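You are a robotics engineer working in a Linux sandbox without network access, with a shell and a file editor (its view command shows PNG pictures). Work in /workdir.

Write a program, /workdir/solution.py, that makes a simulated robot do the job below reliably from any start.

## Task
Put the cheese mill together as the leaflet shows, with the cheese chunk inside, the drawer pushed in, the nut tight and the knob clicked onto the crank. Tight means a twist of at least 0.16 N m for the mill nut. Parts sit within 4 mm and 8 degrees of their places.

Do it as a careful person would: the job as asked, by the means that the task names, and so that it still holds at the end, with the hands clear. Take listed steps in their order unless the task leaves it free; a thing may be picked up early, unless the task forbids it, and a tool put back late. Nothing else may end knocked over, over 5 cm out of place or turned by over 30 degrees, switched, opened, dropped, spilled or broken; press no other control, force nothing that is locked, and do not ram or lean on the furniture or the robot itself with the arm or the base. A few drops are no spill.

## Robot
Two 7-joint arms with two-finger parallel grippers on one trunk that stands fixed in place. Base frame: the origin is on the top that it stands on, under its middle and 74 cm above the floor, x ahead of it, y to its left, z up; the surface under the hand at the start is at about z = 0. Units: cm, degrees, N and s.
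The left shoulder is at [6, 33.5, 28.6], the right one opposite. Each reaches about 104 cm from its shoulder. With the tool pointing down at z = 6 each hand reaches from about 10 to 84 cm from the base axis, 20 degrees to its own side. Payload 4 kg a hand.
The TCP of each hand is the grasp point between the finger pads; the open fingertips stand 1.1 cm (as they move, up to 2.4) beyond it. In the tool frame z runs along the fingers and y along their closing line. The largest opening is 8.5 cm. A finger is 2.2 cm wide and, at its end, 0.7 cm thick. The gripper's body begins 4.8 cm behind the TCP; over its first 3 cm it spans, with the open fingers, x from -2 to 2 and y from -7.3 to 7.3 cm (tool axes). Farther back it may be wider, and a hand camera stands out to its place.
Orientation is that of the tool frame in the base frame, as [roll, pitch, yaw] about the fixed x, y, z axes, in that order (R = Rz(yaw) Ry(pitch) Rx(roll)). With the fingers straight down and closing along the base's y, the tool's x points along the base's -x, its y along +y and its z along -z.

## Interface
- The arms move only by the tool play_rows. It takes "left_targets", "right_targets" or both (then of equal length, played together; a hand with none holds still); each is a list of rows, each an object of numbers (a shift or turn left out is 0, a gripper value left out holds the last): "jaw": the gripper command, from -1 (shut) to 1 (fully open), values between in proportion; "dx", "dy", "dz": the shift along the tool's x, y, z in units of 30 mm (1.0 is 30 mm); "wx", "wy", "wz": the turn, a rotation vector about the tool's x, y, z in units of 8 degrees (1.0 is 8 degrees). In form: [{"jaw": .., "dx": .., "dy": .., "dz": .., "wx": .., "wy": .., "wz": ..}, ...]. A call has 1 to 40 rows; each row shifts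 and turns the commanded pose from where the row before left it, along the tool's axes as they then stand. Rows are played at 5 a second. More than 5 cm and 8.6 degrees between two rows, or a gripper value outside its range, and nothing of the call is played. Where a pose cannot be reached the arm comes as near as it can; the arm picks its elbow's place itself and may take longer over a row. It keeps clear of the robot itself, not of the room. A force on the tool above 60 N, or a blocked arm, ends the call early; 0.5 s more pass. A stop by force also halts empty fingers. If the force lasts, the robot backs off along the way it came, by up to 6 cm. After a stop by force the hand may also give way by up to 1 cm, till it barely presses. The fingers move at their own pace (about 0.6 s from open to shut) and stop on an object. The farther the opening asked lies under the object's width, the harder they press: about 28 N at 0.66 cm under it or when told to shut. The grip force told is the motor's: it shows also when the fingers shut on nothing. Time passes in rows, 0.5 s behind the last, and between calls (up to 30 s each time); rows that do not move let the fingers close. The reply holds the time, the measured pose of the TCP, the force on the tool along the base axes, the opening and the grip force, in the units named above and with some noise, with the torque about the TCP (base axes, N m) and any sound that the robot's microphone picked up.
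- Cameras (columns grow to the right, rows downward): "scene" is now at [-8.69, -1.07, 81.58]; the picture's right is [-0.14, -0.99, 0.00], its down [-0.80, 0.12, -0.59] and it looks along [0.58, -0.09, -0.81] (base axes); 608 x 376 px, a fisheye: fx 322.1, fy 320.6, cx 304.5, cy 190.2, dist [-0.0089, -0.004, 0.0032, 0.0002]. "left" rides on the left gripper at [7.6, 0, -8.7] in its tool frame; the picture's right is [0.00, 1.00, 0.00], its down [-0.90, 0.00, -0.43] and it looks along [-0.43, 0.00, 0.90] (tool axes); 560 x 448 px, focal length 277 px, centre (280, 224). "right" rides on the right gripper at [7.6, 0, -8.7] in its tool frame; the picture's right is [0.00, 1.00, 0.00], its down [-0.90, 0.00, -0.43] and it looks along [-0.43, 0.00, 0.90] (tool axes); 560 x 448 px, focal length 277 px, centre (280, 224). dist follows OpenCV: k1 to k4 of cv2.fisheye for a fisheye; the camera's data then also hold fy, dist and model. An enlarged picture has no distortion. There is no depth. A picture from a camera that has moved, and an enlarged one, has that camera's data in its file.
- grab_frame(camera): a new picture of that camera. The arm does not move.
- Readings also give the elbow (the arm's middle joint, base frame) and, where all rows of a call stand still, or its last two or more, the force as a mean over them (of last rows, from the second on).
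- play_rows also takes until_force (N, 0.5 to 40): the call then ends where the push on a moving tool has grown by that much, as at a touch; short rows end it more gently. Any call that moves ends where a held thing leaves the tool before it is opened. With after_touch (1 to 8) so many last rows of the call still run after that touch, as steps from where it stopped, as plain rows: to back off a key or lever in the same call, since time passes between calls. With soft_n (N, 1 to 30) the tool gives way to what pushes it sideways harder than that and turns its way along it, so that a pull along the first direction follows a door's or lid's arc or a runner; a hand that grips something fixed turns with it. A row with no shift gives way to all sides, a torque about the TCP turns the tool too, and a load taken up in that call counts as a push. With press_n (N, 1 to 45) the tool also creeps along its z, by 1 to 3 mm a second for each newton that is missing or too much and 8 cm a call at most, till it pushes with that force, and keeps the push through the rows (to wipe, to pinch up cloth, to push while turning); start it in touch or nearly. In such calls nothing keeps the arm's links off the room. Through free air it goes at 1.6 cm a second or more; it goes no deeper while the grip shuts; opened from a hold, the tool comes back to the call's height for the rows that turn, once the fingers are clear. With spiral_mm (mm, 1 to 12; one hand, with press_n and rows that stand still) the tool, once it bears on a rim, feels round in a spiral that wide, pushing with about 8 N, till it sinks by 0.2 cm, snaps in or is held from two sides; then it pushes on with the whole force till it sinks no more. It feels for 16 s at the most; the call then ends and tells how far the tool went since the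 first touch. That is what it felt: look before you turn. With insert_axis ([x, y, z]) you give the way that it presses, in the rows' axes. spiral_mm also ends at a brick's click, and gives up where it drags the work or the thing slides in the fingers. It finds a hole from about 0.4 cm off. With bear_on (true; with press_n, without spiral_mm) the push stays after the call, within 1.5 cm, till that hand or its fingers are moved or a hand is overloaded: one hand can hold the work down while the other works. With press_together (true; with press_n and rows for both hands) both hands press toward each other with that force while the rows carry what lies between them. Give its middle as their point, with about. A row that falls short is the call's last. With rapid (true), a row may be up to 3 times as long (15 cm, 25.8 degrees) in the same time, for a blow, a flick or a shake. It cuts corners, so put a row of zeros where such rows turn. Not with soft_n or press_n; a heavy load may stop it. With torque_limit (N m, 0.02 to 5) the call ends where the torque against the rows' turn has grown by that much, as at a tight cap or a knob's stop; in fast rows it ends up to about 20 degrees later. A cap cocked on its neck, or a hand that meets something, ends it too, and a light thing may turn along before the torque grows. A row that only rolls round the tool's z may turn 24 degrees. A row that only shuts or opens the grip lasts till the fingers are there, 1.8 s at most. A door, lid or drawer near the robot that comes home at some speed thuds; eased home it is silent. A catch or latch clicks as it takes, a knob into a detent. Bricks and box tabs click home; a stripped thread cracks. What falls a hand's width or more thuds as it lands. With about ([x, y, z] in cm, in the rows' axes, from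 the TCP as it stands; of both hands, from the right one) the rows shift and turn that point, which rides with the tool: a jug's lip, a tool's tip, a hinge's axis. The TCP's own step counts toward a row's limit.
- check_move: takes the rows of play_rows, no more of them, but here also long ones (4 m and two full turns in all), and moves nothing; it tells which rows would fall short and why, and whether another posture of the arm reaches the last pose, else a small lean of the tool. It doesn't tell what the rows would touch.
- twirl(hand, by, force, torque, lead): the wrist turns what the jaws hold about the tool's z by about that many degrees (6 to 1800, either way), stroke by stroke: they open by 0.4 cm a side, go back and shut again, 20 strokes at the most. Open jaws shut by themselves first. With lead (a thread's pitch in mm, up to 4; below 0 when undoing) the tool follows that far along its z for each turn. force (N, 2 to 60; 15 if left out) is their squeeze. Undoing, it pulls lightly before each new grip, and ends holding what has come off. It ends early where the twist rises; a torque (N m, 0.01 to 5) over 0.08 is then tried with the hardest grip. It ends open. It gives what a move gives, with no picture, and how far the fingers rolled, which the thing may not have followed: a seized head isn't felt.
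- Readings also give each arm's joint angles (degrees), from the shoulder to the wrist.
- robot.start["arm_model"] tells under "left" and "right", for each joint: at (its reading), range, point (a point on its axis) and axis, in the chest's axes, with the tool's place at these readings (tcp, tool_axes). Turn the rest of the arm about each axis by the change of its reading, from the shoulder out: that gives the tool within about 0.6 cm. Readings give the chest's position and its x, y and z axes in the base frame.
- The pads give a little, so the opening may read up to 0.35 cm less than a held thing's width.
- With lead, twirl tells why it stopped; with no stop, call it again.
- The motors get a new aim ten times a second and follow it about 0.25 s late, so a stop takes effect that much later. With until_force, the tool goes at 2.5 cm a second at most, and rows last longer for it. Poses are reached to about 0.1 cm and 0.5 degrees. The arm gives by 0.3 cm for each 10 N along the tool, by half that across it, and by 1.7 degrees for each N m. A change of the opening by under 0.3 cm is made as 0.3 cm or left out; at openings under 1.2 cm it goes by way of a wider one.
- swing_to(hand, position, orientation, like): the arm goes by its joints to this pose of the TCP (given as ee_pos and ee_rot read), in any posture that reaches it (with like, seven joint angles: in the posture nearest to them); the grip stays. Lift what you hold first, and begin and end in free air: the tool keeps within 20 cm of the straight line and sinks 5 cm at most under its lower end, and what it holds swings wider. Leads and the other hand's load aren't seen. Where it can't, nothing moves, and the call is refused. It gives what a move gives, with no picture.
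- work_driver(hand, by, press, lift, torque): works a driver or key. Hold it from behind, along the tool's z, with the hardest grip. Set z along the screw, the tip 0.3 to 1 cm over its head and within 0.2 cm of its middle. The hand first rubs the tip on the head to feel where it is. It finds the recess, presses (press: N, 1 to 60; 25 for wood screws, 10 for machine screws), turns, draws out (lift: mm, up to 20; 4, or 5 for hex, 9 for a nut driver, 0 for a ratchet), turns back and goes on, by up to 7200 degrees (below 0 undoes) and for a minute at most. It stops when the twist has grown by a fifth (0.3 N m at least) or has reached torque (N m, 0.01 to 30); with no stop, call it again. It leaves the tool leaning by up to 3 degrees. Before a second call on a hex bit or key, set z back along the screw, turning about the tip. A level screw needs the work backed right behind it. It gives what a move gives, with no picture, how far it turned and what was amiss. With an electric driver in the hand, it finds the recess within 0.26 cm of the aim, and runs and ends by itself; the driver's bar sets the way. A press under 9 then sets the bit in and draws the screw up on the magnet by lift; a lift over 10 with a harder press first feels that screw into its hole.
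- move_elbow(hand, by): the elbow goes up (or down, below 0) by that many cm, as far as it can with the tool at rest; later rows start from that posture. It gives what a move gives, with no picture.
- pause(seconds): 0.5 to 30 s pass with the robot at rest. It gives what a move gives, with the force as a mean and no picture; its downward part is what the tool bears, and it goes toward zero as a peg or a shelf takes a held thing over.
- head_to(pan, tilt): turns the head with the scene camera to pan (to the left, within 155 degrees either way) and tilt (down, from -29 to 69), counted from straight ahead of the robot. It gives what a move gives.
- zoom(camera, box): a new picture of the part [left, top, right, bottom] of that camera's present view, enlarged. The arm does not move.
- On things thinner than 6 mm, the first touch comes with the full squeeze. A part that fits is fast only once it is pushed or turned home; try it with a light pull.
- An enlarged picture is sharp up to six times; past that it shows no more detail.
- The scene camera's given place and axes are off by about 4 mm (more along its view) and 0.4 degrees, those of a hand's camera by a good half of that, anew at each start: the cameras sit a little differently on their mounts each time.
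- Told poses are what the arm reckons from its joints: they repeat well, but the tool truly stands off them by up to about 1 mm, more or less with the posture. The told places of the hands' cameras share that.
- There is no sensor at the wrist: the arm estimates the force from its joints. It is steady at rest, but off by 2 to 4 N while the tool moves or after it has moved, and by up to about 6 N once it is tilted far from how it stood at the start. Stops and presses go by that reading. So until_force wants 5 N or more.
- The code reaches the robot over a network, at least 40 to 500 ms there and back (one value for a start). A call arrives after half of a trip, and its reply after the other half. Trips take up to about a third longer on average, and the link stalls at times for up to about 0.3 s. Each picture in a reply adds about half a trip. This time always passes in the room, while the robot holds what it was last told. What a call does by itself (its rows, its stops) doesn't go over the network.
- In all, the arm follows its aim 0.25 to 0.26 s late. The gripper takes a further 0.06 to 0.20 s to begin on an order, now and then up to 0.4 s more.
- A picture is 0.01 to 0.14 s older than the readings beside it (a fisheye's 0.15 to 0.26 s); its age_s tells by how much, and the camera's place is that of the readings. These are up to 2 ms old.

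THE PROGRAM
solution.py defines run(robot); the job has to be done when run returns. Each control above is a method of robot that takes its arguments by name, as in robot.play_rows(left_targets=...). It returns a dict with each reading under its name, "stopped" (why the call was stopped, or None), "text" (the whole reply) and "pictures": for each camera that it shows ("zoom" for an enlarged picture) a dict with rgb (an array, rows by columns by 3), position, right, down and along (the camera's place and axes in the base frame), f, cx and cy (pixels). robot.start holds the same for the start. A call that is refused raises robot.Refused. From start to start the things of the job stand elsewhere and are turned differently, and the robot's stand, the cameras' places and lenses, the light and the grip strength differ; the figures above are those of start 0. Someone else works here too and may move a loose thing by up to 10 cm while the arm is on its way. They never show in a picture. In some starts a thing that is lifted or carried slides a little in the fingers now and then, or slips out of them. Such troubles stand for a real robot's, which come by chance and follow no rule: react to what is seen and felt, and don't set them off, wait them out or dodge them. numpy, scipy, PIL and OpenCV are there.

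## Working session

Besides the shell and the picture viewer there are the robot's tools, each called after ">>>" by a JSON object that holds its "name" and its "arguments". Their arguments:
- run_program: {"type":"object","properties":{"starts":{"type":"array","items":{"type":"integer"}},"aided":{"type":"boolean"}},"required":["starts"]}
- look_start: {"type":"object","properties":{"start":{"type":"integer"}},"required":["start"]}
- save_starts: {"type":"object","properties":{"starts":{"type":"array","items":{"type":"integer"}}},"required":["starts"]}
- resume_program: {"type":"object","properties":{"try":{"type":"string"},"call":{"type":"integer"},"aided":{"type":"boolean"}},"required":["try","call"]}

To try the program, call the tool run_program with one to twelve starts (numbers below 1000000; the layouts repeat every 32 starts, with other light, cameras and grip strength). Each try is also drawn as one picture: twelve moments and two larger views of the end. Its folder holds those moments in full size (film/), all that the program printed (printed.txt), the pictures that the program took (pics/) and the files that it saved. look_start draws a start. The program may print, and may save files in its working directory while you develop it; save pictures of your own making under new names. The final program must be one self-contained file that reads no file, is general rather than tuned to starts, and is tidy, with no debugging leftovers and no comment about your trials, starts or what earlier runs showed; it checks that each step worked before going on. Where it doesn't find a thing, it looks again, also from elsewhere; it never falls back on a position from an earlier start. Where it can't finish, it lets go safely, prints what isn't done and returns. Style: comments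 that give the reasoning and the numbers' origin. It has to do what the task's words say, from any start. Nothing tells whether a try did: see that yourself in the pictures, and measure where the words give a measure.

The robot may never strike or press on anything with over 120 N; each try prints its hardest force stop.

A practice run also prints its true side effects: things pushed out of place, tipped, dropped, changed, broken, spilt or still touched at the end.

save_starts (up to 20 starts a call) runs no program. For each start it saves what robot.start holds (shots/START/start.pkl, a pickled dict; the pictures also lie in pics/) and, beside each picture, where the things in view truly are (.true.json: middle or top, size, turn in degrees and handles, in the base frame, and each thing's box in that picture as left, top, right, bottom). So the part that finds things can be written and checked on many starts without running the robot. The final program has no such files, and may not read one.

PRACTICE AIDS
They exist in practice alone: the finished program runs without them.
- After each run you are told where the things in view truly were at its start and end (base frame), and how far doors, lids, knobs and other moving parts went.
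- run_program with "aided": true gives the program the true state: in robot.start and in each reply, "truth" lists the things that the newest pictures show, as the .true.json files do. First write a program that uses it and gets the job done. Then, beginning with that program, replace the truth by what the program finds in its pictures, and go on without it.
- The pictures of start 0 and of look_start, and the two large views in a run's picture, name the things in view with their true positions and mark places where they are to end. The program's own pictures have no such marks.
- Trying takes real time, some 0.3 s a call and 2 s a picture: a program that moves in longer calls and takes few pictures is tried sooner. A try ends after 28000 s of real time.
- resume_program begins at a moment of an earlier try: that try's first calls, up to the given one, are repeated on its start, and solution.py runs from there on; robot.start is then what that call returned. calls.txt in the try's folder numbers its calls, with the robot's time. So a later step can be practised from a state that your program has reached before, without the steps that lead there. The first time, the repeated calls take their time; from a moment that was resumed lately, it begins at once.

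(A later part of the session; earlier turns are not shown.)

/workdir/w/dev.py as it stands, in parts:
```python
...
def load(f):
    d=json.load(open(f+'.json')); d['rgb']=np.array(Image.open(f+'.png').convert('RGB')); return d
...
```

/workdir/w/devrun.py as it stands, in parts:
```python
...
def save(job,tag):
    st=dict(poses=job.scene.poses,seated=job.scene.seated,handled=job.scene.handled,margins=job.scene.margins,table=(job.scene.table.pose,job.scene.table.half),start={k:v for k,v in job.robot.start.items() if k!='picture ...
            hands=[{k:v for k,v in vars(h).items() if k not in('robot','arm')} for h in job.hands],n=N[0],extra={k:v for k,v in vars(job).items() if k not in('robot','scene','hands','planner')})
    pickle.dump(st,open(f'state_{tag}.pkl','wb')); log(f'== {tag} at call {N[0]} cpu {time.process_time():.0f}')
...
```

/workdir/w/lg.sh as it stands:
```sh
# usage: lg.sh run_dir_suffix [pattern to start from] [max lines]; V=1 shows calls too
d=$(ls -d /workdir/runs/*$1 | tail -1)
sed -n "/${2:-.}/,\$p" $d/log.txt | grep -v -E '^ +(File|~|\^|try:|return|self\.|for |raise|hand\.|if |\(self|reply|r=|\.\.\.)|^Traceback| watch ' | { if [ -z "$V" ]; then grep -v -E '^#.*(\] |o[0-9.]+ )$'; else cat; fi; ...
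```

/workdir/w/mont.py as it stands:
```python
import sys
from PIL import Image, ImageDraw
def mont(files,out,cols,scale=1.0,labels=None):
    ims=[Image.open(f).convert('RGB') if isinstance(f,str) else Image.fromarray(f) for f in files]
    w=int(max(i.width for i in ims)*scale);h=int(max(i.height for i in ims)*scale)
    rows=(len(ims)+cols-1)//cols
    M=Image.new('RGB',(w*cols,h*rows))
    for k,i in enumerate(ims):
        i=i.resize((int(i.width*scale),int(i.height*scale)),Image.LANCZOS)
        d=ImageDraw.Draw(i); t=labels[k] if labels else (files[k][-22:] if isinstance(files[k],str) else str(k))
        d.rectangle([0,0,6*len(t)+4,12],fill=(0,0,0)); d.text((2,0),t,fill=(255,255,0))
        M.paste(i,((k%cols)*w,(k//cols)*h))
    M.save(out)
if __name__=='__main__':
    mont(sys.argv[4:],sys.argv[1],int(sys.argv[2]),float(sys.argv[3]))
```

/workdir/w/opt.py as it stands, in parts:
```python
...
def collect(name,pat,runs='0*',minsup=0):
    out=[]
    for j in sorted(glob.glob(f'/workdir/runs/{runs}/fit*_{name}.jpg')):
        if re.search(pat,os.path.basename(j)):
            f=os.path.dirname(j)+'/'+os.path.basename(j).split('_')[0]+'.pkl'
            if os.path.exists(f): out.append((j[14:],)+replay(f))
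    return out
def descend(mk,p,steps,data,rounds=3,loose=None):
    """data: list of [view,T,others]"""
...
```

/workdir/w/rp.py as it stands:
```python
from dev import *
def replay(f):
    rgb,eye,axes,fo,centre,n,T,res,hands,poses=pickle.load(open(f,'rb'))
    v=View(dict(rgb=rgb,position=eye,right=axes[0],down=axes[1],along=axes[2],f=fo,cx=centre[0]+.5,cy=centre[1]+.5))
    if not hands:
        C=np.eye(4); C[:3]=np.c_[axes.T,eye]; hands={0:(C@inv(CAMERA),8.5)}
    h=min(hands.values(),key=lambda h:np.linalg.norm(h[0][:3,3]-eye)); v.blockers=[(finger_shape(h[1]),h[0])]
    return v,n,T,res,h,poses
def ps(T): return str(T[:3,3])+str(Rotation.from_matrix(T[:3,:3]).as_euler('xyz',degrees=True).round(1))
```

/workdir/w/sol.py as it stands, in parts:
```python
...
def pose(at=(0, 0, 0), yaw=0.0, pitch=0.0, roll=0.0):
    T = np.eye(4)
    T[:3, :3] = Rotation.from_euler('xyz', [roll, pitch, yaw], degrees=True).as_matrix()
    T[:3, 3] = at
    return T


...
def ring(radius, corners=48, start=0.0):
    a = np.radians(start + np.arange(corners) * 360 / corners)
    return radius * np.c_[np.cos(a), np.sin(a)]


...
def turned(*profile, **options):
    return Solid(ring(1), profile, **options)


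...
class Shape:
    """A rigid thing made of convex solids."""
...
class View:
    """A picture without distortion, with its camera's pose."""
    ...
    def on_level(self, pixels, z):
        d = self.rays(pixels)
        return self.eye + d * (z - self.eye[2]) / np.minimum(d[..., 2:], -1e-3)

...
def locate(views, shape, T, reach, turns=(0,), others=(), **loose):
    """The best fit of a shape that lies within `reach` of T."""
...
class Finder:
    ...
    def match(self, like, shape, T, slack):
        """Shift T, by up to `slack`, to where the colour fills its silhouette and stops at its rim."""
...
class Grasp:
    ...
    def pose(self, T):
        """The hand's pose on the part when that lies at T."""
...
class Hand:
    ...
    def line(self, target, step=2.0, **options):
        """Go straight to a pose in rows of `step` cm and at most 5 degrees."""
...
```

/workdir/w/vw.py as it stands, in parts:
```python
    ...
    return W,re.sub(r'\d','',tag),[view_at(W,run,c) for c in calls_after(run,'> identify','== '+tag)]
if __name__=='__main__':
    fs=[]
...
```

```bash
cd /workdir/runs/029_start9 && python3 - <<'EOF'
import pickle
from PIL import Image
for k in (136,135): Image.fromarray(pickle.load(open(f'fit{k}.pkl','rb'))[0]).save(f'/tmp/r{k}.png')
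EOF
f=$(ls fit*inspect_nut.jpg | head -2 | tail -1); python3 /workdir/w/mont.py /tmp/m.png 3 0.8 /tmp/r136.png fit136_inspect_nut.jpg $f
```

```text
(no output)
```

View /tmp/m.png

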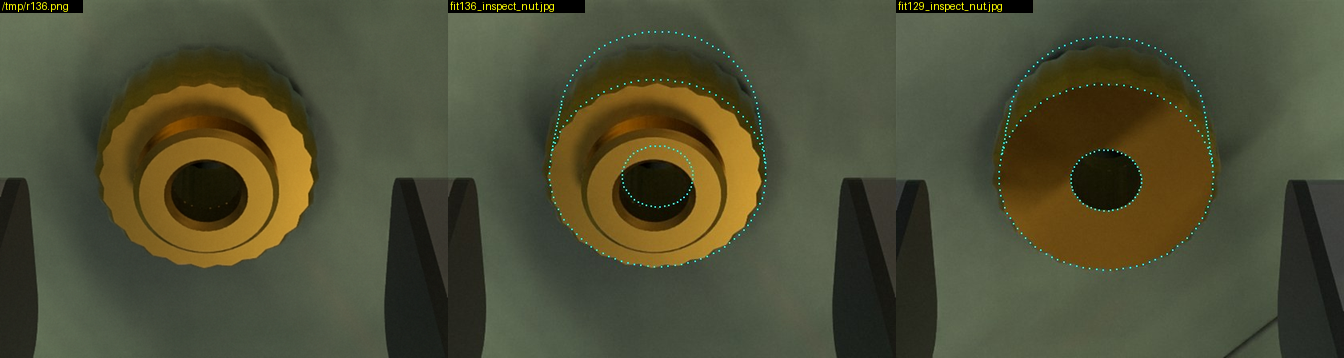

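```bash
cd /workdir/w && cat opt.py | head -40; cat > t47.py <<'EOF'
from dev import *
def V(path):
    rgb,eye,axes,f,centre,n,T,P,hands,poses=pickle.load(open(path,'rb'))
    v=View(dict(rgb=rgb,right=axes[0],down=axes[1],along=axes[2],position=eye,f=f,cx=centre[0]+.5,cy=centre[1]+.5)); return v,P
if __name__=='__main__':
    v,P=V('/workdir/runs/029_start9/fit136.pkl'); print(v.eye,v.size,P[:3,3])
    big=cv2.resize(v.rgb[40:350,100:420],None,fx=3,fy=3,interpolation=cv2.INTER_CUBIC)
    for x in range(100,420,20): cv2.putText(big,str(x),((x-100)*3,12),0,.4,(255,255,255)); cv2.line(big,((x-100)*3,0),((x-100)*3,22),(255,255,255))
    for y in range(40,350,20): cv2.putText(big,str(y),(0,(y-40)*3),0,.4,(255,255,255)); cv2.line(big,(0,(y-40)*3),(40,(y-40)*3),(255,255,255))
    Image.fromarray((255*(big/255)**.7).astype(np.uint8)).save('/tmp/m.png')
EOF
python3 t47.py | tail -3
```

```text
from rp import *
import glob,re,os
def collect(name,pat,runs='0*',minsup=0):
    out=[]
    for j in sorted(glob.glob(f'/workdir/runs/{runs}/fit*_{name}.jpg')):
        if re.search(pat,os.path.basename(j)):
            f=os.path.dirname(j)+'/'+os.path.basename(j).split('_')[0]+'.pkl'
            if os.path.exists(f): out.append((j[14:],)+replay(f))
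    return out
def descend(mk,p,steps,data,rounds=3,loose=None):
    """data: list of [view,T,others]"""
    def score(p,keep=False):
        sh=mk(**p); F=[refine([v],sh,T,looseness(T,**(loose or dict(height=.03))),0.15,o) for v,T,o in data]
        if keep:
            for d,f in zip(data,F): d[1]=f.pose
        return np.mean([f.support for f in F]),F
    best,_=score(p,True)
    for r in range(rounds):
        for k,s in steps.items():
            for d in (s,-s):
                ok=False
                while True:
                    q=dict(p); q[k]=round(p[k]+d/(1+(r==rounds-1)),3); sc,_=score(q)
                    if sc>best+.001: best,p,ok=sc,q,True
                    else: break
                if ok: break
        best,F=score(p,True); print(round(best,3),p,flush=True)
    print(np.array([f.support for f in F])); return p
[43.91 -1.3  13.7 ] [560 448] [37.75  2.71 -0.05]
```

View /tmp/m.png

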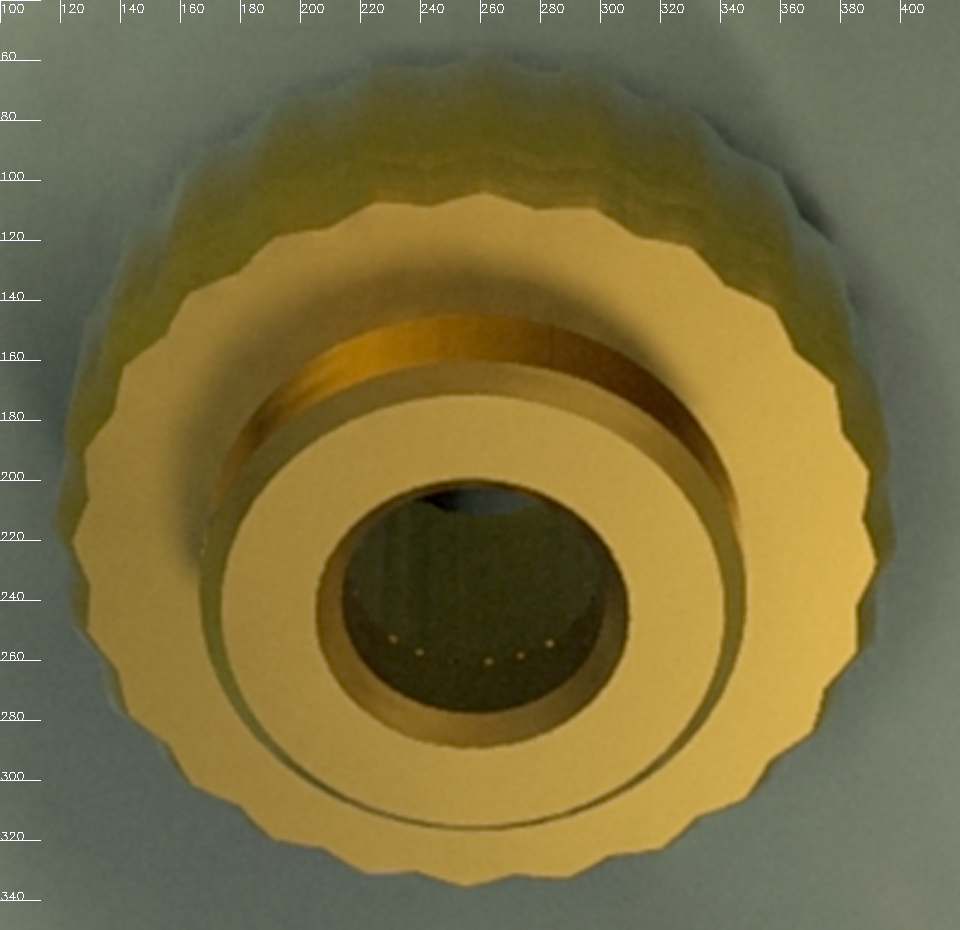

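```bash
cd /workdir/w && cat > t48.py <<'EOF'
from t47 import *
v,P=V('/workdir/runs/029_start9/fit136.pkl')
def circ(px,z):
    p=v.on_level(np.array(px,float),z)[:,:2]; A=np.c_[2*p,np.ones(len(p))]; s=np.linalg.lstsq(A,(p**2).sum(1),rcond=None)[0]; return s[:2],np.sqrt(s[2]+s[:2]@s[:2])
top=[(173.5,243),(341.3,243),(257,171.3),(257,315.5)]
c,r=circ(top,1.35); print('collar face',c,r); print('bore chamfer',circ([(205.5,244),(309.3,244),(257,199.5),(257,288.7)],1.35))
for name,px in dict(chamfer=[(166.5,239),(348.7,239),(257,160.3),(257,316.5)],base=[(172,197),(343,200),(257,144.5)],face=[(126,221),(390,226),(260,106.5),(255,333)],wide=[(120.5,208),(396.5,212),(257,59)]).items():
    z=min(np.arange(-.2,1.4,.01),key=lambda z:np.linalg.norm(circ(px,z)[0]-c)); print(name,round(1.35-z,2),circ(px,z))
EOF
python3 t48.py | tail -7
```

```text
collar face [37.54  2.89] 0.8211221917978859
bore chamfer (array([37.54,  2.88]), np.float64(0.5079752677955305))
chamfer 0.09 (array([37.54,  2.89]), np.float64(0.8947489237798039))
base 0.41 (array([37.54,  2.9 ]), np.float64(0.8977340968918486))
face 0.4 (array([37.54,  2.89]), np.float64(1.3178473551174652))
wide 1.14 (array([37.54,  2.89]), np.float64(1.4789930819083859))
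```

```bash
cd /workdir && V=1 W=170 sh w/lg.sh 029_start16 '== 14barrel' 62 | tail -42 | grep -v jaw; cat w/rp.py | head -20
```

```text
> take barrel right w7.4 tilt -20 slant 0 seat False
#1169 t2281 r swing_to  [2.68 17.67 17.87] [-179.9 19.8 -102.8] F[-1 1 0] o8.5 q[61 35 -56 105 56 48 113] 
   fit246 inspect barrel sup 0.44 seen 1.00 [2.26 16.00 3.56] [0.0 89.9 77.2] moved [-1.57 -6.78 -0.13] 179.9deg err[0.04 0.01 -0.13]
> search_for barrel
#1173 t2288 r swing_to  [14.78 16.49 26.20] [-179.9 -45.1 149.7] F[-2 -1 -1] o8.5 q[18 48 -67 91 -1 54 79] 
> identify barrel 
#1176 t2293 r swing_to  [4.17 18.02 19.79] [179.9 -19.9 120.0] F[0 0 -0] o8.5 q[73 24 -17 102 -6 38 37] 
#1179 t2301 r swing_to  [3.37 15.34 19.30] [179.8 -0.1 -90.0] F[0 2 -1] o8.5 q[66 37 -46 88 28 67 154] 
   ident34 barrel sup 0.51 lean 90 low -0.16 [3.04 19.41 3.53] true [3.00 19.40 3.70]
< False
> back_off right
> take barrel right w7.4 tilt -20 slant 0 seat False
#1182 t2313 r swing_to  [2.69 17.54 18.00] [179.9 19.9 -102.9] F[-1 1 0] o8.5 q[60 35 -56 105 56 48 113] 
   fit248 inspect barrel sup 0.44 seen 1.00 [2.30 16.00 3.53] [-88.4 86.9 -11.2] moved [-1.61 -6.90 0.02] 179.8deg err[0.08 0.01 -0.17]
> search_for barrel
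#1186 t2318 r swing_to  [14.87 16.60 26.17] [-179.8 -45.2 149.8] F[-0 -0 -1] o8.5 q[18 48 -67 91 -0 55 79] 
> identify barrel 
#1189 t2324 r swing_to  [3.94 18.01 19.76] [-179.7 -19.8 120.0] F[0 1 -1] o8.5 q[74 24 -16 102 -7 38 37] 
#1192 t2331 r swing_to  [3.10 15.36 19.32] [180.0 -0.3 -90.0] F[0 1 -1] o8.5 q[66 38 -46 87 28 68 153] 
   ident35 barrel sup 0.50 lean 90 low -0.18 [3.06 19.40 3.51] true [3.00 19.40 3.70]
< False
#1194 t2343 r swing_to  [36.41 3.07 44.11] [156.1 5.7 135.9] F[-0 2 0] o8.5 q[33 6 -26 81 14 71 77] 
#1195 t2347 r swing_to  [37.24 -26.33 68.75] [171.7 -54.2 12.7] F[-0 2 2] o8.5 q[-4 -25 -11 75 0 75 -0] 
> identify barrel 
#1201 t2355 r swing_to  [34.19 4.03 40.36] [160.0 -0.1 107.9] F[0 2 0] o8.5 q[30 13 -41 81 25 77 36] 
#1202 t2358 r swing_to  [-1.36 14.93 19.14] [180.0 0.1 -149.8] F[1 1 1] o8.5 q[62 49 -71 87 47 78 73] 
#1205 t2363 r swing_to  [2.16 12.93 19.14] [179.9 0.2 -90.1] F[-0 2 -1] o8.5 q[56 46 -70 92 44 74 137] 
   ident36 barrel sup 0.44 lean 89 low -0.31 [3.16 19.48 3.44] true [3.00 19.40 3.70]
< False
#1208 t2374 r swing_to  [14.93 18.38 28.88] [179.9 -24.9 150.0] F[-0 1 -2] o8.5 q[46 31 -32 79 -9 68 79] 
from dev import *
def replay(f):
    rgb,eye,axes,fo,centre,n,T,res,hands,poses=pickle.load(open(f,'rb'))
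    v=View(dict(rgb=rgb,position=eye,right=axes[0],down=axes[1],along=axes[2],f=fo,cx=centre[0]+.5,cy=centre[1]+.5))
    if not hands:
        C=np.eye(4); C[:3]=np.c_[axes.T,eye]; hands={0:(C@inv(CAMERA),8.5)}
    h=min(hands.values(),key=lambda h:np.linalg.norm(h[0][:3,3]-eye)); v.blockers=[(finger_shape(h[1]),h[0])]
    return v,n,T,res,h,poses
def ps(T): return str(T[:3,3])+str(Rotation.from_matrix(T[:3,:3]).as_euler('xyz',degrees=True).round(1))
```

```bash
cd /workdir/runs/029_start16 && python3 - <<'EOF'
import pickle
from PIL import Image
Image.fromarray(pickle.load(open(f'fit246.pkl','rb'))[0]).save(f'/tmp/r1.png')
EOF
python3 /workdir/w/mont.py /tmp/m.png 2 1.1 /tmp/r1.png fit246_inspect_barrel.jpg; python3 - <<'EOF'
from PIL import Image
a=Image.open('/tmp/m.png'); b=Image.open('/workdir/runs/029_start16/ident34.jpg'); c=Image.new('RGB',(a.width,a.height+b.height)); c.paste(a,(0,0)); c.paste(b,(0,a.height)); c.save('/tmp/m.png')
EOF
```

```text
(no output)
```

View /tmp/m.png

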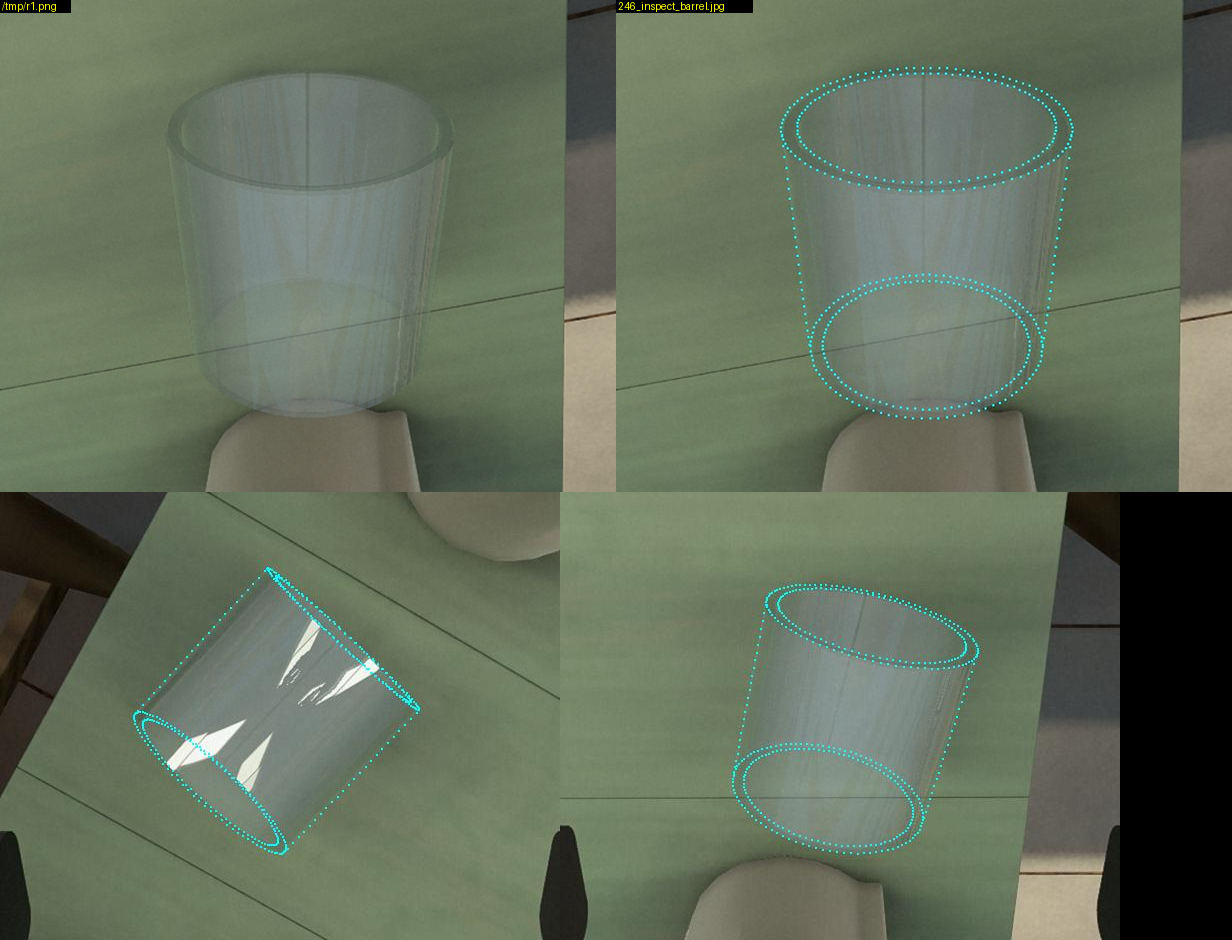

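```bash
cd /workdir && cat > w/t49.py <<'EOF'
import glob,re,sys,collections,numpy as np
D=collections.defaultdict(list)
for f in sum((glob.glob(f'/workdir/runs/{r}_start*/log.txt') for r in sys.argv[1:]),[]):
    for l in open(f):
        m=re.match(r'\s+fit\d+ (inspect|see_load|watch) (\w+) sup (\S+) seen (\S+) \[.*?\] \[(.*?)\].*err\[(.*?)\]',l)
        if m and np.linalg.norm(np.array(m[6].split(),float))<0.7:
            a=np.array(m[5].split(),float); up=abs(a[0])<20 and abs(a[1])<20
            D[m[2],m[1],'up' if up else 'fallen'].append(float(m[3]))
for k in sorted(D):
    if k[1]!='watch': print(*k,len(D[k]),np.percentile(D[k],[0,5,25,50]).round(2))
EOF
python3 w/t49.py 023 024 026 027 029
```

```text
barrel inspect fallen 10 [0.44 0.44 0.44 0.5 ]
barrel inspect up 60 [0.62 0.68 0.73 0.78]
barrel see_load fallen 2 [0.44 0.44 0.44 0.44]
barrel see_load up 25 [0.49 0.65 0.67 0.73]
cheese inspect fallen 48 [0.82 0.85 0.92 0.96]
cheese inspect up 66 [0.74 0.82 0.9  0.94]
cheese see_load fallen 24 [0.83 0.85 0.91 0.96]
cheese see_load up 32 [0.85 0.88 0.93 0.96]
crank inspect fallen 6 [0.61 0.62 0.66 0.68]
crank inspect up 72 [0.61 0.68 0.72 0.75]
crank see_load fallen 6 [0.67 0.68 0.71 0.76]
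crank see_load up 28 [0.71 0.75 0.8  0.87]
disc inspect up 60 [0.81 0.85 0.9  0.93]
disc see_load up 26 [0.85 0.86 0.92 0.94]
drawer inspect fallen 10 [0.52 0.53 0.62 0.66]
drawer inspect up 91 [0.44 0.46 0.64 0.72]
drawer see_load fallen 4 [0.56 0.58 0.64 0.76]
drawer see_load up 34 [0.42 0.49 0.6  0.64]
knob inspect fallen 71 [0.45 0.56 0.84 0.9 ]
knob inspect up 40 [0.5  0.54 0.87 0.92]
knob see_load fallen 28 [0.66 0.68 0.76 0.82]
knob see_load up 48 [0.72 0.79 0.89 0.94]
lid inspect up 54 [0.86 0.9  0.99 1.  ]
lid see_load up 19 [0.92 0.94 0.96 0.98]
nut inspect up 88 [0.41 0.42 0.5  0.78]
nut see_load up 18 [0.53 0.53 0.68 0.72]
plate inspect up 47 [0.82 0.87 0.9  0.93]
plate see_load up 15 [0.81 0.85 0.88 0.97]
```

```bash
cd /workdir && grep -h 'ident[0-9]' runs/029_start*/log.txt | awk '{print}' | python3 -c "
import sys,re,numpy as np
ok={};bad=[]
for l in sys.stdin:
    m=re.match(r'\s+ident(\d+) (\w+) sup (\S+) lean (\S+) low (\S+) \[(.*?)\] true (?:\[(.*?)\])?',l)
    if not m: bad.append('none'); continue
    e=np.linalg.norm(np.array(m[6].split(),float)-np.array(m[7].split(),float)) if m[7] else 99
    if e<.7: ok.setdefault(m[2],[]).append(float(m[3]))
    else: bad.append(f'{m[2]}{m[1]}:{m[3]}/{m[4]}')
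for k,v in ok.items(): print(k,sorted(v))
print(' '.join(bad))
"; grep -n 'ident[0-9]* nut' runs/029_start16/log.txt | cut -c1-110
```

```text
drawer [0.7, 0.77, 0.78, 0.79, 0.8, 0.8, 0.81, 0.81, 0.83, 0.84, 0.86, 0.86, 0.87, 0.91]
cheese [0.83, 0.9, 0.9, 0.91, 0.92, 0.94, 0.94, 0.95, 0.95, 0.95, 0.95, 0.96, 0.99]
nut [0.43, 0.56, 0.59, 0.65, 0.68, 0.81, 0.81, 0.85]
knob [0.83, 0.84, 0.84, 0.89, 0.89, 0.91, 0.93, 0.94]
barrel [0.44, 0.48, 0.5, 0.5, 0.51, 0.51, 0.51, 0.52, 0.53, 0.53, 0.65, 0.7, 0.75, 0.78, 0.8, 0.8, 0.84]
cheese4:0.78/89 cheese5:0.95/91 cheese6:0.87/90 cheese7:0.88/90 nut8:0.81/1 nut9:0.49/0 nut10:0.35/75 nut11:0.30/90 nut12:0.14/90 nut13:0.22/89 nut14:0.26/90 nut15:0.07/90 nut16:0.06/90 nut17:0.15/90 nut18:0.07/90 nut19:0.06/90 nut20:0.12/90 nut21:0.45/70 nut22:0.49/0 none nut24:0.06/90 none nut26:0.32/80 nut27:0.24/68 nut28:0.37/90 nut29:0.13/90 nut30:0.45/69 nut31:0.70/1 nut32:0.57/0 knob33:0.89/76 knob34:0.87/75 knob35:0.93/75 barrel36:0.47/90 barrel37:0.18/49 barrel38:0.07/90 barrel39:0.49/90 barrel40:0.07/90 barrel41:0.48/90 barrel42:0.11/70 knob12:0.28/70 none knob14:0.29/93 knob15:0.21/75 knob16:0.42/180 knob17:0.02/0 knob18:0.40/180 none knob20:0.10/93 none knob22:0.04/0 none knob24:0.17/25 knob25:0.21/132 none none none none knob30:0.21/109 none knob32:0.26/100 none knob34:0.33/93 knob35:0.34/180 knob36:0.26/75 none knob38:0.11/93 none none none knob42:0.27/75 knob43:0.37/75 knob44:0.26/75 nut11:0.49/1 nut12:0.06/90 nut13:0.38/88 nut14:0.13/90 nut15:0.07/90 nut16:0.63/88 nut17:0.75/1 nut20:0.28/90 nut21:0.07/90 nut22:0.13/90 nut23:0.39/92 nut24:0.13/90 nut25:0.67/56 knob29:0.14/0
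599:   ident10 nut sup 0.85 lean 3 low -0.13 [29.51 15.43 0.63] true [29.50 15.50 0.70]
629:   ident11 nut sup 0.49 lean 1 low -0.04 [40.82 12.45 0.67] true [29.40 15.50 15.60]
645:   ident12 nut sup 0.06 lean 90 low 0.00 [-5.90 -35.28 1.31] true [29.40 15.50 15.60]
660:   ident13 nut sup 0.38 lean 88 low -0.00 [-5.58 -25.83 1.33] true [29.40 15.50 15.60]
670:   ident14 nut sup 0.13 lean 90 low 0.00 [37.42 -43.25 1.31] true [29.40 15.50 15.60]
683:   ident15 nut sup 0.07 lean 90 low -0.00 [70.32 -6.62 1.31] true [29.40 15.50 15.60]
695:   ident16 nut sup 0.63 lean 88 low 3.68 [85.84 12.58 5.02] true [29.40 15.50 15.60]
744:   ident17 nut sup 0.75 lean 1 low -0.38 [40.79 12.38 0.35] true [29.40 15.50 15.60]
772:   ident18 nut sup 0.56 lean 1 low -0.01 [40.76 12.42 0.70] true [40.70 12.50 0.70]
862:   ident19 nut sup 0.43 lean 0 low -0.04 [42.01 10.06 0.66] true [42.00 10.10 0.70]
870:   ident20 nut sup 0.28 lean 90 low -0.01 [65.99 -7.90 1.30] true [42.00 10.10 0.70]
888:   ident21 nut sup 0.07 lean 90 low 0.00 [70.34 -6.67 1.31] true [42.00 10.10 0.70]
899:   ident22 nut sup 0.13 lean 90 low -0.01 [-5.33 -11.83 1.30] true [42.00 10.10 0.70]
920:   ident23 nut sup 0.39 lean 92 low -0.08 [-5.56 -25.99 1.25] true [42.00 10.10 0.70]
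930:   ident24 nut sup 0.13 lean 90 low -0.00 [38.25 -43.59 1.31] true [42.00 10.10 0.70]
940:   ident25 nut sup 0.67 lean 56 low -0.02 [91.95 -42.66 1.46] true [42.00 10.10 0.70]
953:   ident26 nut sup 0.65 lean 0 low -0.04 [42.01 10.05 0.67] true [42.00 10.10 0.70]
```

```bash
cd /workdir && python3 w/mont.py /tmp/m.png 2 0.55 runs/029_start16/ident16.jpg runs/029_start16/ident25.jpg runs/029_start1/ident36.jpg runs/029_start1/ident39.jpg runs/029_start13/ident12.jpg runs/029_start13/ident16.jpg; sh w/lg.sh 029_start13 '== 9nut' 400 | grep -n -E 'take|ident|end its|search_for|inspect knob' | cut -c1-150 | sed -n '3,22p'
```

```text
5:   ident11 nut sup 0.59 lean 0 low 0 [31.74 -61.50 0.70] true [31.60 -61.50 0.80]
7:> take nut right w2.66 tilt 0 slant 0 seat True
16:> take knob left w2.5 tilt 60 slant 0 seat False
17:   fit167 inspect knob sup 0.61 seen 0.82 [13.78 55.93 0.84] [-8.8 76.0 3.1] moved [0.35 0.04 -0.53] 16.9deg err[-2.35 101.94 -0.09]
20:> take knob left w2.5 tilt -20 slant 0 seat False
21:   fit169 inspect knob sup 0.49 seen 1.00 [15.01 56.54 0.81] [-9.0 74.3 -7.2] moved [0.43 0.41 -0.56] 20.5deg err[-1.10 102.29 -0.07]
22:> search_for knob
23:> identify knob 
24:   ident12 knob sup 0.28 lean 70 low 0.03 [39.47 -3.99 1.36] true [17.60 -45.70 1.30]
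26:> identify knob 
27:   ident13 knob None true [17.60 -45.70 1.30]
29:> identify knob 
30:   ident14 knob sup 0.29 lean 93 low 0.01 [-1.03 56.85 1.30] true [17.60 -45.70 1.30]
32:> identify knob 
33:   ident15 knob sup 0.21 lean 75 low 0 [66.28 56.70 1.23] true [17.60 -45.70 1.30]
35:> identify knob 
36:   ident16 knob sup 0.42 lean 180 low 0.02 [48.57 55.99 1.57] true [17.60 -45.70 1.30]
38:> identify knob 
39:   ident17 knob sup 0.02 lean 0 low 0 [73.39 6.88 1.55] true [17.60 -45.70 1.30]
41:> identify knob 
```

View /tmp/m.png

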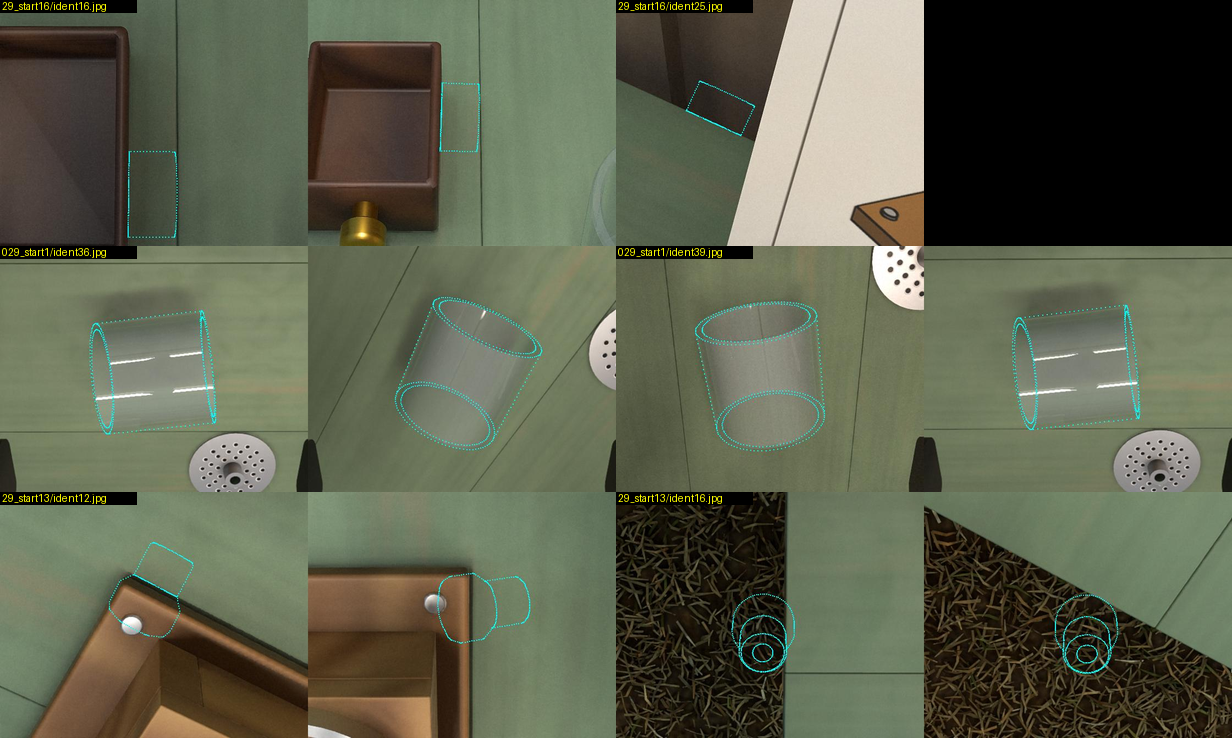

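```bash
cd /workdir && sh w/lg.sh 029_start1 '== 3drawer' 44 | tail -38 | cut -c1-150; sh w/lg.sh 029_start13 '== 9nut' 600 | grep -B1 -m2 'end its swing' | cut -c1-170;  grep -B3 -m1 'end its swing' runs/029_start13/log.txt | cut -c1-250
```

```text
> take drawer right w5.8 tilt 10 slant 0 seat True
   fit31 inspect drawer sup 0.85 seen 1.00 [20.74 -2.28 0.50] [-1.5 -10.1 9.5] moved [-0.03 -0.02 0.01] 0.5deg err[0.03 -0.02 -0.07]
   fit32 inspect drawer sup 0.09 seen 1.00 [20.23 -2.99 0.50] [-1.5 -10.1 17.8] moved [-0.51 -0.72 0] 8.3deg err[5.69 -4.63 0.63]
< False
> back_off right
> take drawer right w5.8 tilt 10 slant 0 seat True
< False
> back_off right
> take drawer right w7.9 tilt -20 slant 0 seat False
   fit39 inspect drawer sup 0.67 seen 1.00 [13.21 2.48 3.38] [180.0 0 5.1] moved [0.03 -0.04 0.01] 0.1deg err[0.02 0.07 0]
   fit40 inspect drawer sup 0.68 seen 1.00 [13.22 2.47 3.29] [-180.0 0 5.3] moved [0.02 -0.01 -0.09] 0.3deg err[0.04 0.07 -0.09]
> set_down right 
   fit41 see_load drawer sup 0.89 seen 0.50 [16.90 -9.04 16.91] [-89.3 0 90.3] moved [0 -0.01 -0.04] 0.9deg err[-0.09 -0.03 0.03]
   fit42 see_load drawer sup 0.86 seen 0.50 [16.88 -9.07 4.35] [-90.2 0 89.9] moved [0.00 -0.02 0.02] 0.3deg err[-0.09 -0.05 0.05]
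> back_off right
> take drawer left w7.9 tilt -35 slant 0 seat False
   fit47 inspect drawer sup 0.55 seen 1.00 [16.88 -8.98 2.78] [-85.4 1.5 88.8] moved [-0.21 -0.06 -0.08] 3.4deg err[-0.07 0.08 -0.01]
   fit48 inspect drawer sup 0.52 seen 1.00 [16.96 -8.98 2.77] [-85.8 1.3 86.2] moved [0.08 0 -0.01] 2.6deg err[0.06 0.15 -0.03]
> set_down left 
   fit49 see_load drawer sup 0.42 seen 0.86 [15.23 -8.98 14.04] [-0.8 0.2 88.7] moved [-0.06 0.07 -0.03] 1.4deg err[0.04 0.05 0.01]
   fit50 see_load drawer sup 0.51 seen 0.84 [15.19 -9.00 1.49] [-1.6 -0.1 88.5] moved [0.02 -0.01 -0.04] 2.1deg err[0.07 0.01 0.08]
> back_off left
> take drawer left w5.8 tilt 0 slant 0 seat True
   fit53 inspect drawer sup 0.56 seen 1.00 [15.25 -8.89 0.01] [0.0 0 89.4] moved [0 0.03 -0.01] 0.1deg err[0.06 0.13 -0.11]
   fit54 inspect drawer sup 0.45 seen 1.00 [15.27 -8.87 0.02] [0.0 0 89.5] moved [0.02 0.02 0.01] 0.1deg err[0.08 0.15 -0.10]
< False
> back_off left
> take drawer left w5.8 tilt 0 slant 0 seat True
   fit57 inspect drawer sup 0.55 seen 1.00 [15.25 -8.94 0.02] [0.0 0 89.4] moved [0.01 0.01 -0.01] 0.1deg err[0.06 0.08 -0.10]
   fit58 inspect drawer sup 0.46 seen 1.00 [15.28 -8.88 0.04] [0.0 0 89.5] moved [0.03 0.06 0.02] 0.1deg err[0.09 0.14 -0.08]
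< False
> back_off left
> take drawer left w5.8 tilt 0 slant 0 seat True
   fit61 inspect drawer sup 0.53 seen 1.00 [15.25 -8.94 0.03] [0.0 0 89.4] moved [0.01 0.01 -0.01] 0.1deg err[0.06 0.08 -0.09]
   fit62 inspect drawer sup 0.45 seen 1.00 [15.26 -8.84 0.05] [0.0 0 89.5] moved [0.01 0.10 0.01] 0.1deg err[0.07 0.18 -0.08]
< False
> back_off left
> take drawer left w5.8 tilt 0 slant 0 seat True
> identify knob 
!! Trouble in identify : the right arm did not end its swing: None
!! Trouble in search_for : the right arm did not end its swing: None
> identify knob 
#777 t1605 r jaw1.00  [11.86 -56.35 28.90] [179.9 -25.1 -150.0] F[3 2 1] o8.51 
#778 t1611 r swing_to  [19.51 -49.01 16.98] [-180.0 0.0 -59.8] F[0 3 1] o8.51 q[-67 -1 -16 137 -0 44 -9] 
!! Trouble in identify : the right arm did not end its swing: None
```

```bash
cd /workdir/runs/029_start1 && python3 /workdir/w/mont.py /tmp/m.png 4 0.58 fit039_inspect_drawer.jpg fit040_inspect_drawer.jpg fit047_inspect_drawer.jpg fit054_inspect_drawer.jpg; grep -B14 -m1 'end its swing' ../029_start13/log.txt | cut -c1-150 | head -3; grep -n '^778 \|^779 ' ../029_start13/calls.txt | cut -c1-400
```

```text
> identify knob 
#766 t1577 r jaw1.00  [56.43 -28.70 28.93] [180.0 -25.1 90.3] F[1 2 1] o8.51 
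#767 t1580 r swing_to  [51.90 -64.31 21.57] [176.0 -26.7 44.4] F[1 4 -1] o8.51 q[-64 38 -26 80 -13 60 93] 
778:778 1614.3 s swing_to
779:779 1616.4 s swing_to
```

View /tmp/m.png

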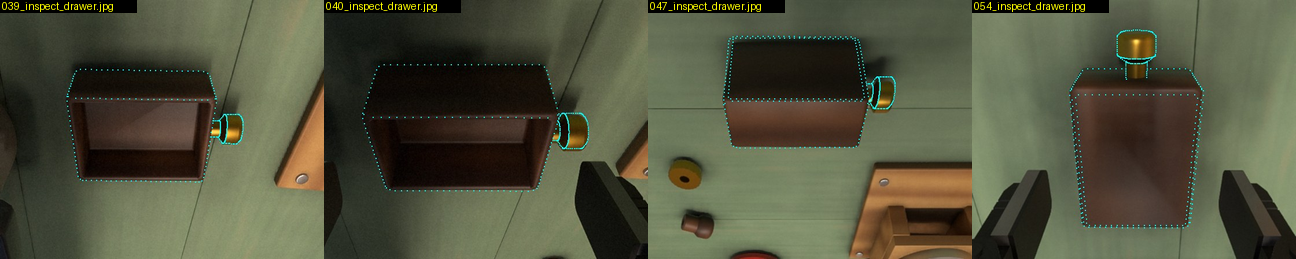

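```bash
cd /workdir && V=1 sh w/lg.sh 029_start16 '== 5cheese' 330 | grep -v -E 'jaw[01]|jaw-0|^> back_off' | grep -B4 -E '^(!!|< False)' | cut -c1-150 | head -48
```

```text
#250 t583 l swing_to  [80.63 -23.48 25.67] [-128.8 9.5 -129.2] F[3 -2 1] o4.1 q[37 65 -8 28 20 36 86] 
#251 swing_to REFUSED it found no way there; nothing moved
#252 t585 l swing_to  [91.39 -18.99 44.47] [-100.9 -4.1 -117.1] F[3 -3 2] o4.1 q[32 67 -8 14 24 21 69] 
#253 t587 l swing_to  [91.85 -13.29 24.01] [-146.9 -48.0 -79.1] F[2 -1 1] o0.0 q[25 80 -21 2 6 45 44] heard: thud | stopped (left hand): the held thin
!! Trouble in set_down : the cheese slipped out of the fingers
--
#265 t622 l swing_to  [37.19 26.29 68.74] [-172.4 -54.5 -12.5] F[4 -2 1] o8.46 q[-3 -25 -10 75 -0 75 0] 
#266 t625 r swing_to  [75.16 -24.34 56.13] [-178.2 -49.7 0.4] F[-1 2 3] o5.38 q[4 23 -9 52 12 57 -12] 
#267 t628 r swing_to  [96.48 -15.27 16.55] [-180.0 -45.1 1.3] F[0 2 2] o5.38 q[13 70 -4 28 19 39 -22] 
   fit49 inspect cheese sup 1.00 seen 1.00 [96.46 -15.39 0.90] [-16.0 -88.5 -162.2] moved [-3.36 -0.11 0.15] 179.9deg err[0.06 -0.03 0.05]
< False
--
#361 t809 r 1r  [91.38 -13.27 2.56] [-179.9 -35.0 0.3] F[0 2 1] o5.34 
#362 t810 r jaw-1.00  [91.38 -13.27 2.60] [-179.9 -35.0 0.3] F[0 2 1] o4.1 
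#363 t811 r 3r  [91.36 -13.27 5.32] [-179.9 -34.9 0.3] F[1 2 2] o4.1 
#364 t813 r 6r  [91.45 -13.35 16.66] [-179.9 -34.9 0.3] F[1 2 2] o0.0 heard: thud | stopped in row 6 (right hand): the held thing left the tool; the c
!! Trouble in take : the cheese slipped out of the fingers
--
#465 t1002 r 6r  [89.84 -13.19 5.08] [-179.8 -34.4 0.1] F[1 2 2] o5.42 
#466 t1004 r 6r  [91.43 -13.22 16.67] [-179.8 -34.3 0.1] F[-1 2 1] o5.42 
> take cheese right w4.1 tilt 35 slant 0 seat False
   fit94 inspect cheese sup 1.00 seen 1.00 [93.06 -13.29 0.90] [-145.0 -89.5 145.0] moved [0.00 -0.01 -0.02] 0.6deg err[0.06 0.01 -0.01]
< False
```

```bash
cd /workdir && grep -h -E 'REFUSED' runs/029_start*/log.txt | cut -c1-260 | awk 'NR%3==1'; for s in 1 13; do V=1 sh w/lg.sh 029_start$s '== 4cheese' 330 | grep -v -E 'jaw[01]|jaw-0|^> back_off' | grep -B3 -E '^(!!|< False)' | cut -c1-140 | head -14; done
```

```text
#1181 swing_to REFUSED it found no way there; nothing moved
#1350 swing_to REFUSED it found no way there; nothing moved
#204 swing_to REFUSED it found no way there; nothing moved
#230 swing_to REFUSED it found no way there; nothing moved
#297 t664 r swing_to  [32.16 4.80 22.10] [164.0 3.9 15.0] F[-1 1 1] o5.44 q[47 37 -25 76 21 86 -58] 
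#298 t667 r swing_to  [8.24 14.21 16.58] [-180.0 35.1 45.2] F[1 2 2] o5.44 q[68 53 -18 62 -6 95 -36] 
   fit96 inspect cheese sup 0.94 seen 1.00 [8.51 14.43 0.93] [-100.0 83.0 125.0] moved [0.07 -0.07 0.01] 4.8deg err[-2.29 -3.27 -0.81]
< False
--
#327 t724 r swing_to  [14.43 -8.06 16.19] [169.9 41.6 96.5] F[-0 1 1] o5.4 q[72 38 -26 104 24 86 -10] 
#328 t727 r swing_to  [5.83 13.24 16.58] [180.0 35.0 -180.0] F[3 -0 0] o5.4 q[83 47 -48 91 60 89 31] 
   fit106 inspect cheese sup 0.92 seen 1.00 [5.56 13.50 0.90] [-94.8 83.1 -95.2] moved [-0.01 0.11 -0.01] 5.0deg err[-2.34 -3.01 -0.81]
< False
--
#434 t962 r swing_to  [10.36 12.34 6.23] [-160.4 13.0 90.6] F[1 2 1] o5.44 q[67 49 -13 85 -7 63 16] 
#435 t968 r swing_to  [6.81 14.37 16.26] [-179.9 -60.1 -175.3] F[2 4 0] o5.44 q[37 65 -50 78 -11 75 115] 
   fit126 inspect cheese sup 0.82 seen 1.00 [6.71 14.32 0.83] [-146.4 89.0 38.6] moved [3.40 0.27 -0.02] 179.8deg err[-4.58 -2.33 -0.90]
< False
> take cheese right w4.1 tilt -35 slant 0 seat False
#290 t622 r swing_to  [41.96 22.45 16.61] [179.9 35.0 134.8] F[1 2 0] o5.4 q[73 74 24 12 10 107 73] 
   fit91 inspect cheese sup 0.97 seen 1.00 [41.72 22.49 0.92] [100.0 83.5 52.7] moved [-0.01 -0.01 0.02] 3.4deg err[-0.13 -0.06 -0.02]
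< False
--
#317 t686 l swing_to  [52.05 29.85 27.58] [179.5 -15.7 -51.8] F[-2 -3 -0] o5.4 q[-34 21 -40 94 2 59 48] 
#318 t690 l swing_to  [42.90 23.28 16.31] [-179.8 -60.1 -89.9] F[-2 -3 2] o5.4 q[-66 68 -70 113 2 43 98] 
   fit101 inspect cheese sup 0.85 seen 1.00 [43.04 22.96 0.89] [-95.8 88.1 173.4] moved [-0.03 3.40 -0.02] 179.1deg err[0.11 -0.14 -0.02]
< False
--
#322 t705 l swing_to  [38.80 41.03 9.39] [163.1 -13.3 -69.9] F[1 -0 0] o5.4 q[-45 39 -30 108 6 55 85] 
#323 t709 l swing_to  [43.02 20.56 16.32] [-179.9 0 -90.9] F[0 -2 -0] o5.4 q[23 21 6 110 -3 49 75] 
   fit105 inspect cheese sup 0.85 seen 1.00 [42.99 19.65 0.84] [93.1 86.6 -178.3] moved [0.09 0.01 -0.04] 6.1deg err[0.13 -0.05 -0.06]
< False
```

```bash
cd /workdir/w && cat > t50.py <<'EOF'
from opt import *
def mk(r,e,c,b,h): return Shape(turned((0.82,0),(b,0.08),(b,0.4),holes=[ring(0.5)]),turned((e,0.4),(r,0.4+c),(r,1.4-c),(e,1.4),holes=[ring(h)]))
flip=pose((0,0,1.4),roll=180); data=[]; over=[]
for j,v,n,T,res,h,poses in collect('nut','inspect','02[34]_*')[::2]: data.append([v,res,[]])
for run,ks in (('029_start9',(135,136)),):
    for k in ks: v,n,T,res,h,poses=replay(f'/workdir/runs/{run}/fit{k}.pkl'); data.append([v,res@flip,[]])
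p=descend(mk,dict(r=1.39,e=1.32,c=.12,b=.9,h=.43),dict(r=.03,e=.02,c=.06,h=.02),data,rounds=2)
sh=mk(**p)
for v,T,o in data[:4]+data[-2:]:
    f=[locate([v],sh,U,0.5) for U in (T,T@flip)]; print([(round(g.support,2),round((g.support-.25)*g.length)) for g in f])
EOF
OMP_NUM_THREADS=1 python3 t50.py 2>&1 | tail -12
```

```text
0.868 {'r': 1.36, 'e': 1.32, 'c': 0.12, 'b': 0.9, 'h': 0.43}
0.868 {'r': 1.36, 'e': 1.32, 'c': 0.12, 'b': 0.9, 'h': 0.43}
[0.93 0.91 0.92 0.89 0.92 0.92 0.92 0.93 0.9  0.92 0.91 0.91 0.3 ]
[(np.float64(0.94), 843), (np.float64(0.56), 508)]
[(np.float64(0.92), 826), (np.float64(0.53), 451)]
[(np.float64(0.91), 808), (np.float64(0.54), 465)]
[(np.float64(0.9), 780), (np.float64(0.56), 493)]
[(np.float64(0.92), 1086), (np.float64(0.69), 545)]
[(np.float64(0.88), 1399), (np.float64(0.51), 422)]
```

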